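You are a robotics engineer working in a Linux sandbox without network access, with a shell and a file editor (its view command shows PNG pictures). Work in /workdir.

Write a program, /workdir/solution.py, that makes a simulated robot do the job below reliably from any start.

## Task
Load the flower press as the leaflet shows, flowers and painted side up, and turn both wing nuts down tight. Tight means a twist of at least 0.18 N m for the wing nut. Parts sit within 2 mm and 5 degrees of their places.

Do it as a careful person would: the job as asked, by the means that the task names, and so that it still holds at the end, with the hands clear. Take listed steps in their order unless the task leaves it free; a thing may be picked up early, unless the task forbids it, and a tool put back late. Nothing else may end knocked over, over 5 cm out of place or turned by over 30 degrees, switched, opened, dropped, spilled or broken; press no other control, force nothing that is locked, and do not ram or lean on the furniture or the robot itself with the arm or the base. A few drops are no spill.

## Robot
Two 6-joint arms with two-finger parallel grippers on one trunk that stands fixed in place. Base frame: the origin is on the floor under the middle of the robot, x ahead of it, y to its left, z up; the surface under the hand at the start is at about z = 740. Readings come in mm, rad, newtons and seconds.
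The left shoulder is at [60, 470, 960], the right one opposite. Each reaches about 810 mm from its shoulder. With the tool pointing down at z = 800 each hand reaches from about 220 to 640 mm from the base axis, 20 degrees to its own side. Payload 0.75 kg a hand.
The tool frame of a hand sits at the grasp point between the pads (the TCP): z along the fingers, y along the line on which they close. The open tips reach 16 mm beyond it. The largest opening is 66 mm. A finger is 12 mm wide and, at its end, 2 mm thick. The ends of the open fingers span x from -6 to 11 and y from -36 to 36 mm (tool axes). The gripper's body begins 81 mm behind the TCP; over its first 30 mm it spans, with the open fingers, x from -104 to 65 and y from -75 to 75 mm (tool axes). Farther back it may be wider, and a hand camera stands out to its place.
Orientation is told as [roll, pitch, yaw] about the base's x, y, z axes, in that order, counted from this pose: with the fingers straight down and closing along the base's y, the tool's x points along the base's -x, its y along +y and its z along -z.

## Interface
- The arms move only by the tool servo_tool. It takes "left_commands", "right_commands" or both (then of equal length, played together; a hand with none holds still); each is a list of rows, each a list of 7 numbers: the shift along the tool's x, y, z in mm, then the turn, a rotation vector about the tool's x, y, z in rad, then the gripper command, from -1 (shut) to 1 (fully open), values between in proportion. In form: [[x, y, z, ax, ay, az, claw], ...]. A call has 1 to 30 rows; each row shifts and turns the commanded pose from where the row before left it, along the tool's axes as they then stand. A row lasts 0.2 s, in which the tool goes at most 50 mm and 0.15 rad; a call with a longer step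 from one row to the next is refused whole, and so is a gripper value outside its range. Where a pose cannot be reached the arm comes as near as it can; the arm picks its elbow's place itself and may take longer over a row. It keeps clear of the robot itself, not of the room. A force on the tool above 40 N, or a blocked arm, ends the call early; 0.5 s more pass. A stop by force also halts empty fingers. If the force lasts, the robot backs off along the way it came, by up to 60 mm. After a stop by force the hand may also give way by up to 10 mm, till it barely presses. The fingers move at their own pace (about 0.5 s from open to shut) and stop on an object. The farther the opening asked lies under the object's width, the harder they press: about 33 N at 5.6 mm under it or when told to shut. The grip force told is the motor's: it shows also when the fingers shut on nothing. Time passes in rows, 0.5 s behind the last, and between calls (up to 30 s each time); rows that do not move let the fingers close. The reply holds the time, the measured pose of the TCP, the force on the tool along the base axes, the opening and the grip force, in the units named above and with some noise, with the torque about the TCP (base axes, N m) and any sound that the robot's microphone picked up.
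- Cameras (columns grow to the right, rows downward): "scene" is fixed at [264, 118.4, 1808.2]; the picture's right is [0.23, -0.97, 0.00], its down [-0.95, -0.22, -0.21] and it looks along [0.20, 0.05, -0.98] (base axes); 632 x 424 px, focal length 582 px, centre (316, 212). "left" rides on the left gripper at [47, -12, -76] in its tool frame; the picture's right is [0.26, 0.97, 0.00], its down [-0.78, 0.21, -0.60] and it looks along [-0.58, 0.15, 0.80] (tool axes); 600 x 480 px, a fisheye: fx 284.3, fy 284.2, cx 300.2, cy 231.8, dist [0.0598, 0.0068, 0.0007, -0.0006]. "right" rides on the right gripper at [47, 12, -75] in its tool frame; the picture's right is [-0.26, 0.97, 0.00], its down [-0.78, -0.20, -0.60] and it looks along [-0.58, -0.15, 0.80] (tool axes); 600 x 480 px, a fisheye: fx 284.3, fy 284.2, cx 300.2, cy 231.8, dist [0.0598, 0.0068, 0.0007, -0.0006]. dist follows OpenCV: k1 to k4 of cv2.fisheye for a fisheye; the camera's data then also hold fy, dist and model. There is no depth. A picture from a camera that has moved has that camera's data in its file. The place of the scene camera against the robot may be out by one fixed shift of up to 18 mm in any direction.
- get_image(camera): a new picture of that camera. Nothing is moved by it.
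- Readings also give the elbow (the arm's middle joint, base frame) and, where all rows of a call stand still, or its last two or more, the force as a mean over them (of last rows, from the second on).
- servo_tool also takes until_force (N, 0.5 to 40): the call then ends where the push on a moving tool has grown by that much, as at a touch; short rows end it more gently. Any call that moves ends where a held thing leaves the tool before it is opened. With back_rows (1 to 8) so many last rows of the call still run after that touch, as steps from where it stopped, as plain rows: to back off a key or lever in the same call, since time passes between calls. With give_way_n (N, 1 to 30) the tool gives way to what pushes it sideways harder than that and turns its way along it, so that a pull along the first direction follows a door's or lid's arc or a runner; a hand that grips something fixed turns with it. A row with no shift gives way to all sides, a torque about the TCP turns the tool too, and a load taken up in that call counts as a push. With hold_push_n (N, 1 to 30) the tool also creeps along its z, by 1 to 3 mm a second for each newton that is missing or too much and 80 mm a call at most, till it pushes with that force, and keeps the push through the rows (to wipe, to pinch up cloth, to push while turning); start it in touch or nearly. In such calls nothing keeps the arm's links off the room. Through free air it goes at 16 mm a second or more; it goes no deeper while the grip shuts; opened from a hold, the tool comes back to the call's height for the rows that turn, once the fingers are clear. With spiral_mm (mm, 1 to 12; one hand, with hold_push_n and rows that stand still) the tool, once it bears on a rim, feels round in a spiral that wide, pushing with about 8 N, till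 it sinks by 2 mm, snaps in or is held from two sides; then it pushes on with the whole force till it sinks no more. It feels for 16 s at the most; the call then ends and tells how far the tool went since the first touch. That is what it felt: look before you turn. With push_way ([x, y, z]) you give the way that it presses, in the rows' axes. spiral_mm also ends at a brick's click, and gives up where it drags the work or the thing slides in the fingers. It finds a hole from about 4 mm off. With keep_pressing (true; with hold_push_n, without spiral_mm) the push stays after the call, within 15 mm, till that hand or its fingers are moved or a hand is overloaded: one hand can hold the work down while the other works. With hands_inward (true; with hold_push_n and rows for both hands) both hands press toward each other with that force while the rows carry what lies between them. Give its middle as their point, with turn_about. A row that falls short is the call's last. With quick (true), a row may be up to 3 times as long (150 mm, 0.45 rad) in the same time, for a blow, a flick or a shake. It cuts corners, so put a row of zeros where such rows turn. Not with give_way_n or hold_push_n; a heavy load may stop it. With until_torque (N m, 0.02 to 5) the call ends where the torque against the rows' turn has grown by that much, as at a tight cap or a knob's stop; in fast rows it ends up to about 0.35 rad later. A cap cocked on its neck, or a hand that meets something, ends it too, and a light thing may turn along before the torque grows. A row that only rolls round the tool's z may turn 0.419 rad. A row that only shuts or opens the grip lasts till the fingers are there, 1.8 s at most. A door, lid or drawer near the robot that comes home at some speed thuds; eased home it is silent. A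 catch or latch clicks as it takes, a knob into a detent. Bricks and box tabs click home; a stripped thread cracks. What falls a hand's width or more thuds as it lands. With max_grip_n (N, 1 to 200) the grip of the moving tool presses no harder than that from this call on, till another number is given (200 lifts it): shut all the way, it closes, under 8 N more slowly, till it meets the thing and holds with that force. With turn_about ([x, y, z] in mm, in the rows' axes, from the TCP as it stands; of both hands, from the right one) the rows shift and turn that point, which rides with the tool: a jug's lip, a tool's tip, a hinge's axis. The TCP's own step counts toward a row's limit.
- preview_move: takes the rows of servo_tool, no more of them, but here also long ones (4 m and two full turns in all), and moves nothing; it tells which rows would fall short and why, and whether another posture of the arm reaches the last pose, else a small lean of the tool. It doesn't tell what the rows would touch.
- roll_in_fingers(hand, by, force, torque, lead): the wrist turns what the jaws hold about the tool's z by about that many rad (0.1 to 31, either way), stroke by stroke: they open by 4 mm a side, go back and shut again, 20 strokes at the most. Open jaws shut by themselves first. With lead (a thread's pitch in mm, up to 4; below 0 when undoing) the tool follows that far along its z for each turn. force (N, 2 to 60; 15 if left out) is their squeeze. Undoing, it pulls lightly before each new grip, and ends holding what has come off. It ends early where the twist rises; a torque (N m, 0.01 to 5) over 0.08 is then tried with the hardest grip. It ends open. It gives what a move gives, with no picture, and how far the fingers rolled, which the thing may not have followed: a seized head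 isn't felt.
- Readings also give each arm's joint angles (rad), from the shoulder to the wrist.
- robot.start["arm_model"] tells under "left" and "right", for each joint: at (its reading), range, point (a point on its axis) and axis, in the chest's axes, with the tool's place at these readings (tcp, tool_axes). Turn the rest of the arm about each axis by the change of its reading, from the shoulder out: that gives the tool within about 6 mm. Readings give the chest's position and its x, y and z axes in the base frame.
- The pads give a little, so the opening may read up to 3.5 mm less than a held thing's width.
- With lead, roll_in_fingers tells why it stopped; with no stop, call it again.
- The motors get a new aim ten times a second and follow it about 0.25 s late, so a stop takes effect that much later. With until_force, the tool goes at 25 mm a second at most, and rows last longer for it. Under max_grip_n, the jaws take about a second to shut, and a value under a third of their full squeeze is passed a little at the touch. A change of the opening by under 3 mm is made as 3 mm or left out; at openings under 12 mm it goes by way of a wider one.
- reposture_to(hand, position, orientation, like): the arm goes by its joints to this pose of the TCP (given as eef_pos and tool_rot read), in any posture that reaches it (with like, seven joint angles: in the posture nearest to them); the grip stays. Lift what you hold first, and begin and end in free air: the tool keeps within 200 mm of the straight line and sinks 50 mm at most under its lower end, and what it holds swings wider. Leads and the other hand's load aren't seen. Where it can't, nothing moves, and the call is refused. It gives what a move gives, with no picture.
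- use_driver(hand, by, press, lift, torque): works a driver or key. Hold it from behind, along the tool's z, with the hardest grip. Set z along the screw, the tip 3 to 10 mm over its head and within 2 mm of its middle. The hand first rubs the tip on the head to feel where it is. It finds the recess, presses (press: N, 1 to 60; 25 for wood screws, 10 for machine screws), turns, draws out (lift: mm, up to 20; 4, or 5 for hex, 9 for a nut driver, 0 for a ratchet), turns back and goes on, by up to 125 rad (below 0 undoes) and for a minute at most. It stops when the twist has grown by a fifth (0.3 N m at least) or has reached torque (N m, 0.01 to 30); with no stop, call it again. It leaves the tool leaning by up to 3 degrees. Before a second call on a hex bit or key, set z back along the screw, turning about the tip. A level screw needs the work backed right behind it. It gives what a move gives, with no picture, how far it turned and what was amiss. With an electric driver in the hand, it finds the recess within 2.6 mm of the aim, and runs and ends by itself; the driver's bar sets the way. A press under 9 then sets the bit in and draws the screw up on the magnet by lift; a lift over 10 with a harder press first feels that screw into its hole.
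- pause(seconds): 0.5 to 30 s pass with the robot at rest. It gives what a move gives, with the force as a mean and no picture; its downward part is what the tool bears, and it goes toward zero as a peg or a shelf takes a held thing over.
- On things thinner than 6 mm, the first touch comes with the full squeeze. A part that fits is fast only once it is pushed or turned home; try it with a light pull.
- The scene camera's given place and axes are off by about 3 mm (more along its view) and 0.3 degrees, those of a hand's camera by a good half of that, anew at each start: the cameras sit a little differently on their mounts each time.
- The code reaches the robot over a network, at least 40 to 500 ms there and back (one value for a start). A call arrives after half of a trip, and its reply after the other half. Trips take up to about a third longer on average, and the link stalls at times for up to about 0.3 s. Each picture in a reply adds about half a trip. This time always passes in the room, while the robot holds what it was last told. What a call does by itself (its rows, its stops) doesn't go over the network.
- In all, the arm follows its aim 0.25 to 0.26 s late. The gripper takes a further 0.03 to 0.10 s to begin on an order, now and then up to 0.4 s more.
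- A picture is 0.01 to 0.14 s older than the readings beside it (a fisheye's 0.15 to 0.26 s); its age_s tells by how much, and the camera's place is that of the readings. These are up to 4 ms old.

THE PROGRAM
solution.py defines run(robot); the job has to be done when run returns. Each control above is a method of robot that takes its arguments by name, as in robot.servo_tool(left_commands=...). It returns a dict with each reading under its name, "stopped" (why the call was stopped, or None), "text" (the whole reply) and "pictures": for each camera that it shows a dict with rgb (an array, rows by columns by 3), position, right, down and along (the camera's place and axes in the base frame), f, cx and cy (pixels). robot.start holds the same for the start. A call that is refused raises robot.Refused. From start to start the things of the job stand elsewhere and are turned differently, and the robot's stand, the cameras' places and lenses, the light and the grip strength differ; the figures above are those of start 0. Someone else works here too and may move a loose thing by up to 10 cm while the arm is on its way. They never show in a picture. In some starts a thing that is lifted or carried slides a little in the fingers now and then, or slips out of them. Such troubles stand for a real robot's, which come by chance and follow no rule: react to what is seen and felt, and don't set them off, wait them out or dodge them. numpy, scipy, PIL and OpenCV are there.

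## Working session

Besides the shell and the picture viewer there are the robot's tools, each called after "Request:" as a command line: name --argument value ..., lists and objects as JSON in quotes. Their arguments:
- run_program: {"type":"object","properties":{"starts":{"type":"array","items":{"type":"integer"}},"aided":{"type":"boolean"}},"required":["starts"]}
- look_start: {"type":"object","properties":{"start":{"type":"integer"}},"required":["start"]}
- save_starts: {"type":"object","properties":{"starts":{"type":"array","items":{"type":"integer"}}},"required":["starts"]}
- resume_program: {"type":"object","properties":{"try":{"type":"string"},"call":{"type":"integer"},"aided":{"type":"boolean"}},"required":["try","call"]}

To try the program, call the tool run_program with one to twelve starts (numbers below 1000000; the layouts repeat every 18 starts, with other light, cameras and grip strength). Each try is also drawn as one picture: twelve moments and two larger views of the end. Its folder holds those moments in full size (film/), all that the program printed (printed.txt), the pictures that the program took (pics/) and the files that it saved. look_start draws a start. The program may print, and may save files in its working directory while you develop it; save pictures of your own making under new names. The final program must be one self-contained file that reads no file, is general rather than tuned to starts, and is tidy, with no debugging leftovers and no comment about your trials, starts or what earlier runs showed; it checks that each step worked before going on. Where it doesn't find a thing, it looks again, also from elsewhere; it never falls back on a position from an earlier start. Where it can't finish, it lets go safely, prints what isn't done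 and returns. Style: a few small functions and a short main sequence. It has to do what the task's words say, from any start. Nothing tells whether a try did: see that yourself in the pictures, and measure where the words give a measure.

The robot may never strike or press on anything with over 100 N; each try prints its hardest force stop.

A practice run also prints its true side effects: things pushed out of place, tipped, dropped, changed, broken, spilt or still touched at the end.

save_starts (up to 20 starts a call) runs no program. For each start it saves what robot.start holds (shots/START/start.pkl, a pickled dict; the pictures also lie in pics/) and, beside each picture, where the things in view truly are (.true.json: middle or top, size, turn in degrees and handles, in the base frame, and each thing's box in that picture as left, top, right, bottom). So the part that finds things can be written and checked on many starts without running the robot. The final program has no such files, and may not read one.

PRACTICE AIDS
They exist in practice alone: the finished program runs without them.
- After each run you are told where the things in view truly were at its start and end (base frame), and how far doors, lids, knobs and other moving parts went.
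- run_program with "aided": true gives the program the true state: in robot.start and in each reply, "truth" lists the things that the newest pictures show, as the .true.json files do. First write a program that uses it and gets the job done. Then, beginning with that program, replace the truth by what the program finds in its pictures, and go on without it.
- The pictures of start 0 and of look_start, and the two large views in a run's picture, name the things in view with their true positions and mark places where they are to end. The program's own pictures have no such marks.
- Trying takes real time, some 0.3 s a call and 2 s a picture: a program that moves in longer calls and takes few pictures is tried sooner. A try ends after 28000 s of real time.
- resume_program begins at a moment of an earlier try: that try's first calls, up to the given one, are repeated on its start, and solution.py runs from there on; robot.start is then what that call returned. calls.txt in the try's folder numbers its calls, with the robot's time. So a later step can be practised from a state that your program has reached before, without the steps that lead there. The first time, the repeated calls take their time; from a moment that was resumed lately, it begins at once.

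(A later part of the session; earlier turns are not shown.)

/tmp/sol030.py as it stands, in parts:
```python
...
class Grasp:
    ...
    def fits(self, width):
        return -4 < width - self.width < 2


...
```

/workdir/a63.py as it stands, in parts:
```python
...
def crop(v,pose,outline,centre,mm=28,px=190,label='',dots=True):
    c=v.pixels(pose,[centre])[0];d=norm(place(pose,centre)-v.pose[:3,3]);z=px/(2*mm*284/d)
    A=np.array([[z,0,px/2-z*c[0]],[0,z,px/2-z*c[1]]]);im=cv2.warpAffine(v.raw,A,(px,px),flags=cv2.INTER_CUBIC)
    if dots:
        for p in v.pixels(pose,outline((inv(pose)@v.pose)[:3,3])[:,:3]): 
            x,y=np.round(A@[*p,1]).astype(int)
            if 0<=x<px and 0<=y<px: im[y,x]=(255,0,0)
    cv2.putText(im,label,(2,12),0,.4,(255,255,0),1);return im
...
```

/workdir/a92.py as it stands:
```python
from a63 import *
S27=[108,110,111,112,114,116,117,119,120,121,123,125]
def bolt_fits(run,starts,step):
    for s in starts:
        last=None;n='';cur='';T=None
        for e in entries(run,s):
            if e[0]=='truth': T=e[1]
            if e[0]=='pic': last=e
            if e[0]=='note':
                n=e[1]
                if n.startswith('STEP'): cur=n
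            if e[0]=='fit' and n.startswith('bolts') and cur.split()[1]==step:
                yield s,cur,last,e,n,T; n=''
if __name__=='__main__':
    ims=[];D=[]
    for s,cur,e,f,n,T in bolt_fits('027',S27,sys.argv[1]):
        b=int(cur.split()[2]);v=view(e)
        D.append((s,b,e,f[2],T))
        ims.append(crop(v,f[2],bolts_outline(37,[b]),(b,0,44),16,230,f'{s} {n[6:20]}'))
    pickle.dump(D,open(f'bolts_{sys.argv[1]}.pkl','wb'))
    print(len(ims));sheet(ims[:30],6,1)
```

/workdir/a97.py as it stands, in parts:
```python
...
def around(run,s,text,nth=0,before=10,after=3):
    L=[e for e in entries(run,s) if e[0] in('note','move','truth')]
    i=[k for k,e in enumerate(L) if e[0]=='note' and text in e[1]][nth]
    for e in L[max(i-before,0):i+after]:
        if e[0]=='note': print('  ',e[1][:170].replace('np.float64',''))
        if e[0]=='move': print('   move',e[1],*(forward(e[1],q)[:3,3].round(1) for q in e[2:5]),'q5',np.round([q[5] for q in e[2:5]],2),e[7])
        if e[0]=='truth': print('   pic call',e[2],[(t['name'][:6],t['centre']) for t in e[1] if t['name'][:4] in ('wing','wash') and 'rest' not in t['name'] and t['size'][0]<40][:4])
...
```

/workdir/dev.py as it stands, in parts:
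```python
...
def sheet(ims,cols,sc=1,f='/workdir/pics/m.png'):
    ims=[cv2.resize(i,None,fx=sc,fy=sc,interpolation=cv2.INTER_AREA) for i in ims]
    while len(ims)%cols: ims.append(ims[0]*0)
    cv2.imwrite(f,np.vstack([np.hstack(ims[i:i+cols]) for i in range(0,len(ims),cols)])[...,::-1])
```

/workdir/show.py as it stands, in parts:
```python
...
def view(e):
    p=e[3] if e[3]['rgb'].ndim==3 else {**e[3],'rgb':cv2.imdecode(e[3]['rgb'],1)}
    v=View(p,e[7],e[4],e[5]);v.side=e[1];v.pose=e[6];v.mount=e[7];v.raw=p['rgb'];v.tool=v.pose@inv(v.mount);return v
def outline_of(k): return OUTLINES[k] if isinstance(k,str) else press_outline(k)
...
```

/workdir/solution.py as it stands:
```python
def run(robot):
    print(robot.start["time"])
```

```bash
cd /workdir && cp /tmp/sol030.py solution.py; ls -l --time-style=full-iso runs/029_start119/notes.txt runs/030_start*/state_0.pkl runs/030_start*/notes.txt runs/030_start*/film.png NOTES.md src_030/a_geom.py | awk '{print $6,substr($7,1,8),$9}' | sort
```

```text
1970-01-01 00:00:00 runs/030_start126/film.png
1970-01-01 00:00:00 runs/030_start127/film.png
1970-01-01 00:00:00 runs/030_start129/film.png
1970-01-01 00:00:00 runs/030_start131/film.png
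1970-01-01 00:00:00 runs/030_start132/film.png
1970-01-01 00:00:00 runs/030_start133/film.png
1970-01-01 00:00:00 runs/030_start135/film.png
1970-01-01 00:00:00 runs/030_start136/film.png
1970-01-01 00:00:00 runs/030_start139/film.png
1970-01-01 00:00:00 runs/030_start140/film.png
1970-01-01 00:00:00 runs/030_start142/film.png
1970-01-01 00:00:00 runs/030_start143/film.png
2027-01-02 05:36:57 runs/029_start119/notes.txt
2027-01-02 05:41:02 runs/030_start131/state_0.pkl
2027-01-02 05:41:05 runs/030_start132/state_0.pkl
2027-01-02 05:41:05 runs/030_start133/state_0.pkl
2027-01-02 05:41:05 runs/030_start135/state_0.pkl
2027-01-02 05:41:41 runs/030_start126/state_0.pkl
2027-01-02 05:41:43 runs/030_start129/state_0.pkl
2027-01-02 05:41:46 runs/030_start140/state_0.pkl
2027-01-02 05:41:46 runs/030_start143/state_0.pkl
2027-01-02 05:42:21 runs/030_start136/state_0.pkl
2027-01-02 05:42:23 runs/030_start139/state_0.pkl
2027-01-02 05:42:26 runs/030_start127/state_0.pkl
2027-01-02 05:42:27 runs/030_start142/state_0.pkl
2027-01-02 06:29:25 runs/030_start132/notes.txt
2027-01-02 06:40:45 runs/030_start135/notes.txt
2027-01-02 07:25:46 runs/030_start133/notes.txt
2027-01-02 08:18:58 runs/030_start140/notes.txt
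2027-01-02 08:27:30 runs/030_start139/notes.txt
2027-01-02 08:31:26 runs/030_start131/notes.txt
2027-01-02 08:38:32 runs/030_start136/notes.txt
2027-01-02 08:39:18 runs/030_start126/notes.txt
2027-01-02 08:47:06 runs/030_start129/notes.txt
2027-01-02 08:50:55 runs/030_start127/notes.txt
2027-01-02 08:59:27 runs/030_start142/notes.txt
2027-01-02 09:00:58 runs/030_start143/notes.txt
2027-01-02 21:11:11 src_030/a_geom.py
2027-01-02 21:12:15 NOTES.md
```

```bash
cd /workdir && cat > a110.py <<'EOF'
from a92 import *
run,s,pre,a,b=sys.argv[1],int(sys.argv[2]),sys.argv[3],int(sys.argv[4]),int(sys.argv[5])
mm=int(sys.argv[6]) if len(sys.argv)>6 else 40
ims=[]
for k,(s,e,f,n,T) in enumerate(fits(run,[s],pre)):
    if a<=k<b:
        ims.append(crop(view(e),f[2],outline_of(f[1]),(0,0,4),mm,200,f'{k} {n[-10:]}'))
        print(k,n[:60],[(t['name'][:4],t['centre'],t['yaw']) for t in T if 'nut' in t['name'] or 'base' in t['name']])
sheet(ims,6,1)
EOF
python a110.py 030 143 "nut [" 13 31 45
```

```text
13 nut [-0.2 -0.1  1.4] 1.38 0.63 [('pres', [271.0, 37.0, 771.0], -89.0), ('wing', [269.0, 107.0, 807.0], -116.0), ('wing', [273.0, -33.0, 802.0], -10.0)]
14 nut [-0.4  0.2  0.1] 1.38 0.5 [('pres', [271.0, 37.0, 771.0], -89.0), ('wing', [269.0, 107.0, 807.0], -116.0), ('wing', [272.0, -33.0, 801.0], 170.0)]
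15 nut [-0.1 -0.6  0.2] 1.39 0.56 [('pres', [270.0, 37.0, 771.0], -89.0), ('wing', [269.0, 107.0, 807.0], -116.0), ('wing', [272.0, -33.0, 801.0], -9.0)]
16 nut [-0.   5.2  0.3] 0.88 0.42 [('pres', [269.0, 47.0, 771.0], -89.0), ('wing', [268.0, 117.0, 807.0], -117.0), ('wing', [269.0, -23.0, 801.0], -47.0)]
17 nut [ 5.   3.5 -0. ] 0.64 0.35 [('pres', [274.0, 55.0, 771.0], -88.0), ('wing', [271.0, 125.0, 807.0], -115.0), ('wing', [276.0, -15.0, 801.0], -44.0)]
18 nut [-1.4  5.1 -0. ] 2.2 0.35 [('pres', [275.0, 60.0, 771.0], -88.0), ('wing', [272.0, 130.0, 807.0], -115.0), ('wing', [277.0, -10.0, 801.0], -45.0)]
19 nut [-4.8 -0.2  0.3] 0.73 0.39 [('pres', [268.0, 53.0, 772.0], -89.0), ('wing', [266.0, 122.0, 808.0], -116.0), ('wing', [269.0, -17.0, 801.0], -46.0)]
20 nut [ 4.8  4.4 -0.1] 0.7 0.32 [('pres', [272.0, 61.0, 771.0], -87.0), ('wing', [268.0, 131.0, 807.0], -114.0), ('wing', [276.0, -9.0, 801.0], -44.0)]
21 nut [ 4.9  4.1 -0.3] 0.91 0.41 [('pres', [271.0, 67.0, 771.0], -88.0), ('wing', [268.0, 137.0, 807.0], -115.0), ('wing', [273.0, -3.0, 801.0], -45.0)]
22 nut [ 0.8 -0.1  0.2] -2.29 0.64 [('pres', [273.0, 73.0, 771.0], -85.0), ('wing', [267.0, 143.0, 807.0], -112.0), ('wing', [280.0, 4.0, 801.0], -42.0)]
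23 nut [ 5.9 -1.1  5.8] 2.77 0.77 [('pres', [273.0, 73.0, 771.0], -85.0), ('wing', [267.0, 143.0, 807.0], -112.0), ('wing', [280.0, 4.0, 801.0], -42.0)]
24 nut [0.1 0.  0.2] -2.38 0.64 [('pres', [279.0, 43.0, 771.0], -91.0), ('wing', [279.0, 113.0, 807.0], -118.0), ('wing', [278.0, -27.0, 801.0], -47.0)]
25 nut [-0.5 -0.2  0. ] -2.38 0.69 [('pres', [278.0, 44.0, 771.0], -90.0), ('wing', [278.0, 114.0, 807.0], -117.0), ('wing', [279.0, -26.0, 801.0], -46.0)]
26 nut [ 0.9 -1.6  3.1] 2.67 0.66 [('pres', [278.0, 44.0, 771.0], -90.0), ('wing', [278.0, 114.0, 807.0], -117.0), ('wing', [279.0, -26.0, 801.0], -46.0)]
27 nut [ 1.9 -2.   6.2] 0.79 0.51 [('pres', [278.0, 43.0, 771.0], -89.0), ('wing', [278.0, 113.0, 807.0], -117.0), ('wing', [279.0, -27.0, 800.0], -46.0)]
28 nut [-0.5  5.6  4.9] 0.74 0.63 [('pres', [279.0, 49.0, 771.0], -91.0), ('wing', [280.0, 119.0, 807.0], -118.0), ('wing', [278.0, -22.0, 801.0], -48.0)]
29 nut [3.6 4.4 5. ] 2.71 0.23 [('pres', [288.0, 56.0, 771.0], -87.0), ('wing', [284.0, 126.0, 807.0], -114.0), ('wing', [292.0, -14.0, 801.0], -44.0)]
30 nut [ 0.9  0.  -0.1] -2.34 0.79 [('pres', [288.0, 56.0, 771.0], -87.0), ('wing', [284.0, 125.0, 807.0], -114.0), ('wing', [292.0, -14.0, 801.0], -44.0)]
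```

View /workdir/pics/m.png

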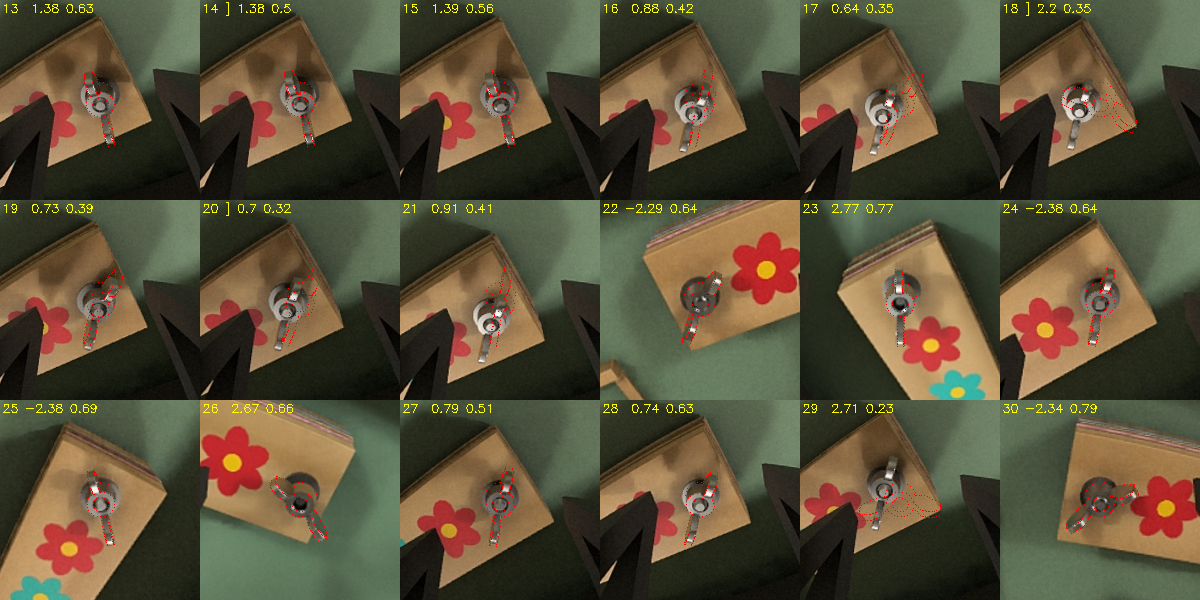

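```bash
cd /workdir && sed 's/np.float64//g' runs/030_start143/notes.txt | grep -v "^truth\|^stopped" | awk '/nut \[-0.4  0.2  0.1\]/{f=1} f' | cut -c1-100 | head -75; for f in $(ls -tr runs/030_start131/state_*); do echo -n "$(basename $f .pkl | cut -c7-)@$(date -r $f +%H:%M) "; done; echo; grep "STEP" runs/030_start131/notes.txt | tail -5;  for f in $(ls -tr runs/030_start140/state_*); do echo -n "$(basename $f .pkl | cut -c7-)@$(date -r $f +%H:%M) "; done; echo; ls -l --time-style=full-iso runs/028_start119/state* runs/028_start119/notes.txt runs/029_start119/state* | awk '{print substr($7,1,8),$9}' | sort
```

```text
nut [-0.4  0.2  0.1] 1.38 0.5
   roll t 1755.9 lag [6. 7.] q5 2.19 Tz 0.26 w 20.3 2.9  
nut [-0.1 -0.6  0.2] 1.39 0.56
   roll t 1788.3 lag [25.  0.] q5 -0.2 Tz 0.09 w 21.1 5.4 stopped in row 13 (right hand): the torque
   roll t 1789.5 lag [14. 20.] q5 -0.2 Tz 0.32 w 21.0 4.2  
   roll t 1790.9 lag [14. 34.] q5 -0.19 Tz 0.44 w 21.0 5.3  
   roll t 1792.3 lag [14. 36.] q5 -0.18 Tz 0.59 w 21.4 6.6  
   roll t 1794.8 lag [14. 20.] q5 -0.12 Tz 0.28 w 22.6 10.1  
   roll t 1796.6 lag [15. 17.] q5 -0.1 Tz 0.38 w 22.7 10.5  
   roll t 1797.8 lag [15. 24.] q5 -0.08 Tz 0.39 w 22.7 10.3  
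   roll t 1799.1 lag [15. 27.] q5 -0.07 Tz 0.35 w 22.7 10.9  
   roll t 1800.4 lag [16. 29.] q5 -0.05 Tz 0.36 w 23.0 11.7  
   roll t 1801.6 lag [16. 28.] q5 -0.03 Tz 0.42 w 23.2 12.2  
   roll t 1802.9 lag [16. 30.] q5 -0.01 Tz 0.44 w 23.4 13.0  
   roll t 1804.2 lag [16. 31.] q5 0.01 Tz 0.47 w 23.5 13.0  
   roll t 1805.5 lag [16. 30.] q5 0.03 Tz 0.43 w 23.7 13.3  
   roll t 1806.8 lag [15. 30.] q5 0.05 Tz 0.44 w 23.8 13.7  
   roll t 1808.0 lag [16. 31.] q5 0.07 Tz 0.43 w 23.8 14.4  
   roll t 1809.3 lag [17. 29.] q5 0.09 Tz 0.43 w 24.0 14.5  
   roll t 1810.5 lag [16. 25.] q5 0.11 Tz 0.42 w 24.2 14.7  
   roll t 1811.8 lag [16. 24.] q5 0.13 Tz 0.38 w 23.8 14.1  
   roll t 1813.1 lag [17. 24.] q5 0.16 Tz 0.39 w 23.5 12.9  
   roll t 1814.4 lag [17. 23.] q5 0.18 Tz 0.33 w 23.0 11.7  
   roll t 1815.6 lag [16. 24.] q5 0.19 Tz 0.38 w 23.0 11.8  
   roll t 1816.9 lag [17. 24.] q5 0.22 Tz 0.39 w 23.0 11.8  
   roll t 1819.4 lag [17. 25.] q5 0.25 Tz 0.4 w 23.0 11.8  
   roll t 1821.9 lag [17. 13.] q5 0.31 Tz 0.29 w 22.7 10.4  
   roll t 1823.2 lag [16. 26.] q5 0.31 Tz 0.31 w 22.7 11.1  
   roll t 1824.5 lag [17. 17.] q5 0.34 Tz 0.29 w 22.6 10.7  
   roll t 1825.7 lag [17. 29.] q5 0.35 Tz 0.35 w 22.6 9.5  
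   roll t 1828.4 lag [17. 21.] q5 0.4 Tz 0.33 w 21.4 5.5  
   roll t 1829.6 lag [18. 27.] q5 0.41 Tz 0.33 w 21.1 5.3  
nut [-0.   5.2  0.3] 0.88 0.42
   roll t 1884.3 lag [25.  0.] q5 0.49 Tz 0.01 w 18.4 0.0 stopped in row 16 (right hand): the held t
nut [ 5.   3.5 -0. ] 0.64 0.35
nut [-1.4  5.1 -0. ] 2.2 0.35
   roll t 1992.5 lag [26.  0.] q5 -0.82 Tz 0.03 w 20.2 4.1 stopped in row 17 (right hand): the torqu
   roll t 1995.0 lag [32. 25.] q5 -0.81 Tz 0.34 w 20.3 4.9  
   roll t 1996.3 lag [33. 31.] q5 -0.79 Tz 0.5 w 20.6 6.4  
   roll t 1997.5 lag [33. 40.] q5 -0.78 Tz 0.52 w 21.0 6.7  
   roll t 1998.8 lag [32. 32.] q5 -0.76 Tz 0.27 w 21.1 6.7  
   roll t 2000.1 lag [26.  0.] q5 -0.72 Tz 0.21 w 20.2 3.8 stopped in row 2 (right hand): the held t
   roll t 2011.8 lag [26.  0.] q5 -0.24 Tz 0.12 w 20.3 5.1 stopped in row 13 (right hand): the torqu
   roll t 2013.1 lag [31. 18.] q5 -0.24 Tz 0.36 w 20.3 4.2  
   roll t 2014.4 lag [31. 30.] q5 -0.23 Tz 0.46 w 20.5 5.3  
   roll t 2015.7 lag [30. 32.] q5 -0.22 Tz 0.51 w 21.0 7.1  
   roll t 2017.0 lag [30. 45.] q5 -0.21 Tz 0.68 w 21.1 7.7  
   roll t 2018.2 lag [31. 52.] q5 -0.2 Tz 0.73 w 21.6 8.3  
   roll t 2019.5 lag [32. 63.] q5 -0.19 Tz 0.94 w 21.9 10.5  
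nut [-4.8 -0.2  0.3] 0.73 0.39
   roll t 2045.4 lag [26.  0.] q5 -0.21 Tz 0.02 w 21.0 3.5 stopped in row 9 (right hand): the torque
   roll t 2047.9 lag [12. 23.] q5 -0.19 Tz 0.35 w 21.0 4.0  
   roll t 2049.2 lag [13. 28.] q5 -0.18 Tz 0.48 w 21.3 4.9  
   roll t 2050.4 lag [14. 37.] q5 -0.17 Tz 0.5 w 21.4 5.7  
   roll t 2053.0 lag [14. 20.] q5 -0.11 Tz 0.26 w 22.7 9.6  
   roll t 2054.8 lag [14. 12.] q5 -0.08 Tz 0.27 w 23.0 10.4  
   roll t 2056.0 lag [13. 17.] q5 -0.07 Tz 0.29 w 23.0 11.3  
   roll t 2057.4 lag [15. 22.] q5 -0.05 Tz 0.32 w 23.2 11.3  
   roll t 2058.7 lag [15. 18.] q5 -0.03 Tz 0.31 w 23.5 12.0  
   roll t 2061.2 lag [14. 13.] q5 0.02 Tz 0.28 w 23.7 12.7  
nut [ 4.8  4.4 -0.1] 0.7 0.32
   roll t 2107.8 lag [12. 12.] q5 0.16 Tz 0.29 w 22.1 13.0  
   roll t 2109.1 lag [26.  0.] q5 0.17 Tz -0.03 w 20.2 0.1 stopped in row 1 (right hand): the held t
nut [ 4.9  4.1 -0.3] 0.91 0.41
press [12.12 -3.48  0.03 -0.72 -0.23 58.28] 0.39
TROUBLE the press is not where it was
press [ 0.37 -0.36  0.33 -0.23 -2.88 -9.22] 0.72
nut [ 0.8 -0.1  0.2] -2.29 0.64
press [-4.43  0.59 -0.1   0.31 -1.63  8.7 ] 0.61
nut [ 5.9 -1.1  5.8] 2.77 0.77
groups {} [('base', 0.7, 272.0, 71.0, 754.0)]
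STEP tighten -70 t 2311.3 call 983
plan ('left', 'base', array([272.,  71., 754.]), 0.0, (0.4), array([277.,  45., 754.]))
refit base [ 4.31 -0.12  0.03  5.29  0.77 -1.27] 0.76
refit base [-0.33  0.12  0.07  6.52  1.85 -1.34] 0.72
0@05:41 96@05:46 187@05:51 218@05:52 250@05:54 281@05:56 320@05:58 353@06:00 385@06:01 415@06:03 448@06:05 487@06:06 515@06:08 544@06:10 580@06:13 609@06:16 775@07:26 
STEP add_washer 70 t 995.2 call 515
STEP start_nut -70 t 1045.5 call 544
STEP start_nut 70 t 1119.7 call 580
STEP tighten -70 t 1184.8 call 609
STEP tighten 70 t 1548.9 call 775
0@05:41 99@05:47 145@05:50 206@05:53 235@05:55 268@05:57 300@05:58 338@06:00 373@06:02 407@06:04 441@06:06 474@06:07 507@06:09 569@06:13 920@06:27 921@06:27 1010@06:31 1102@06:36 1119@06:36 1218@06:40 1306@06:45 1339@06:47 1516@07:28 
01:36:05 runs/028_start119/state_57.pkl
01:38:40 runs/028_start119/state_91.pkl
01:41:23 runs/028_start119/state_125.pkl
02:33:28 runs/028_start119/state_269.pkl
03:20:27 runs/028_start119/notes.txt
05:12:17 runs/029_start119/state_0.pkl
05:30:22 runs/029_start119/state_122.pkl
```

```bash
cd /workdir && wc -l src/*.py && ls
```

```text
   27 src/a0_const.py
   73 src/a_geom.py
  206 src/c_see.py
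  202 src/d_find.py
  185 src/e_arm.py
  234 src/f_survey.py
  166 src/g_plan.py
  221 src/h_skills.py
  149 src/i_steps.py
   45 src/j_main.py
 1508 total
a1.py
a10.py
a100.py
a101.py
a102.py
a103.py
a104.py
a105.py
a106.py
a107.py
a108.py
a109.py
a11.py
a110.py
a12.py
a13.py
a14.py
a15.py
a16.py
a17.py
a18.py
a19.py
a2.py
a20.py
a21.py
a22.py
a23.py
a24.py
a25.py
a26.py
a27.py
a28.py
a29.py
a3.py
a30.py
a31.py
a32.py
a33.py
a4.py
a40.py
a41.py
a42.py
a43.py
a44.py
a45.py
a46.py
a47.py
a48.py
a49.py
a5.py
a50.py
a51.py
a52.py
a53.py
a54.py
a6.py
a60.py
a61.py
a62.py
a63.py
a64.py
a65.py
a66.py
a67.py
a68.py
a69.py
a7.py
a70.py
a71.py
a72.py
a73.py
a74.py
a75.py
a76.py
a77.py
a78.py
a79.py
a8.py
a80.py
a81.py
a82.py
a83.py
a84.py
a85.py
a86.py
a87.py
a88.py
a89.py
a9.py
a90.py
a91.py
a92.py
a93.py
a94.py
a95.py
a96.py
a97.py
a98.py
a99.py
bolts_add_washer.pkl
bolts_start_nut.pkl
build.sh
cal.pkl
cal2.pkl
dev.py
dev2.py
ed.py
exp
lint.py
mont.py
nuts1.pkl
o1
o1.txt
o2
o2.txt
o_surv1.pkl.txt
o_surv2.pkl.txt
onbolt.pkl
p1.py
p2.py
p3.py
p4.py
p5.py
p6.py
p7.py
p8.py
pairs.pkl
pairs_res0.pkl
pairs_res1.pkl
pics
r0.pkl
r1.pkl
refits.pkl
reh.pkl
runs
shots
show.py
sight.pkl
sight_015_1.pkl
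sight_015_13.pkl
solution.py
src
src_027
src_030
src_v1
start0
surv1.pkl
surv2.pkl
sweeps.pkl
tab.py
vis0.py
z0.npy
z1.npy
```

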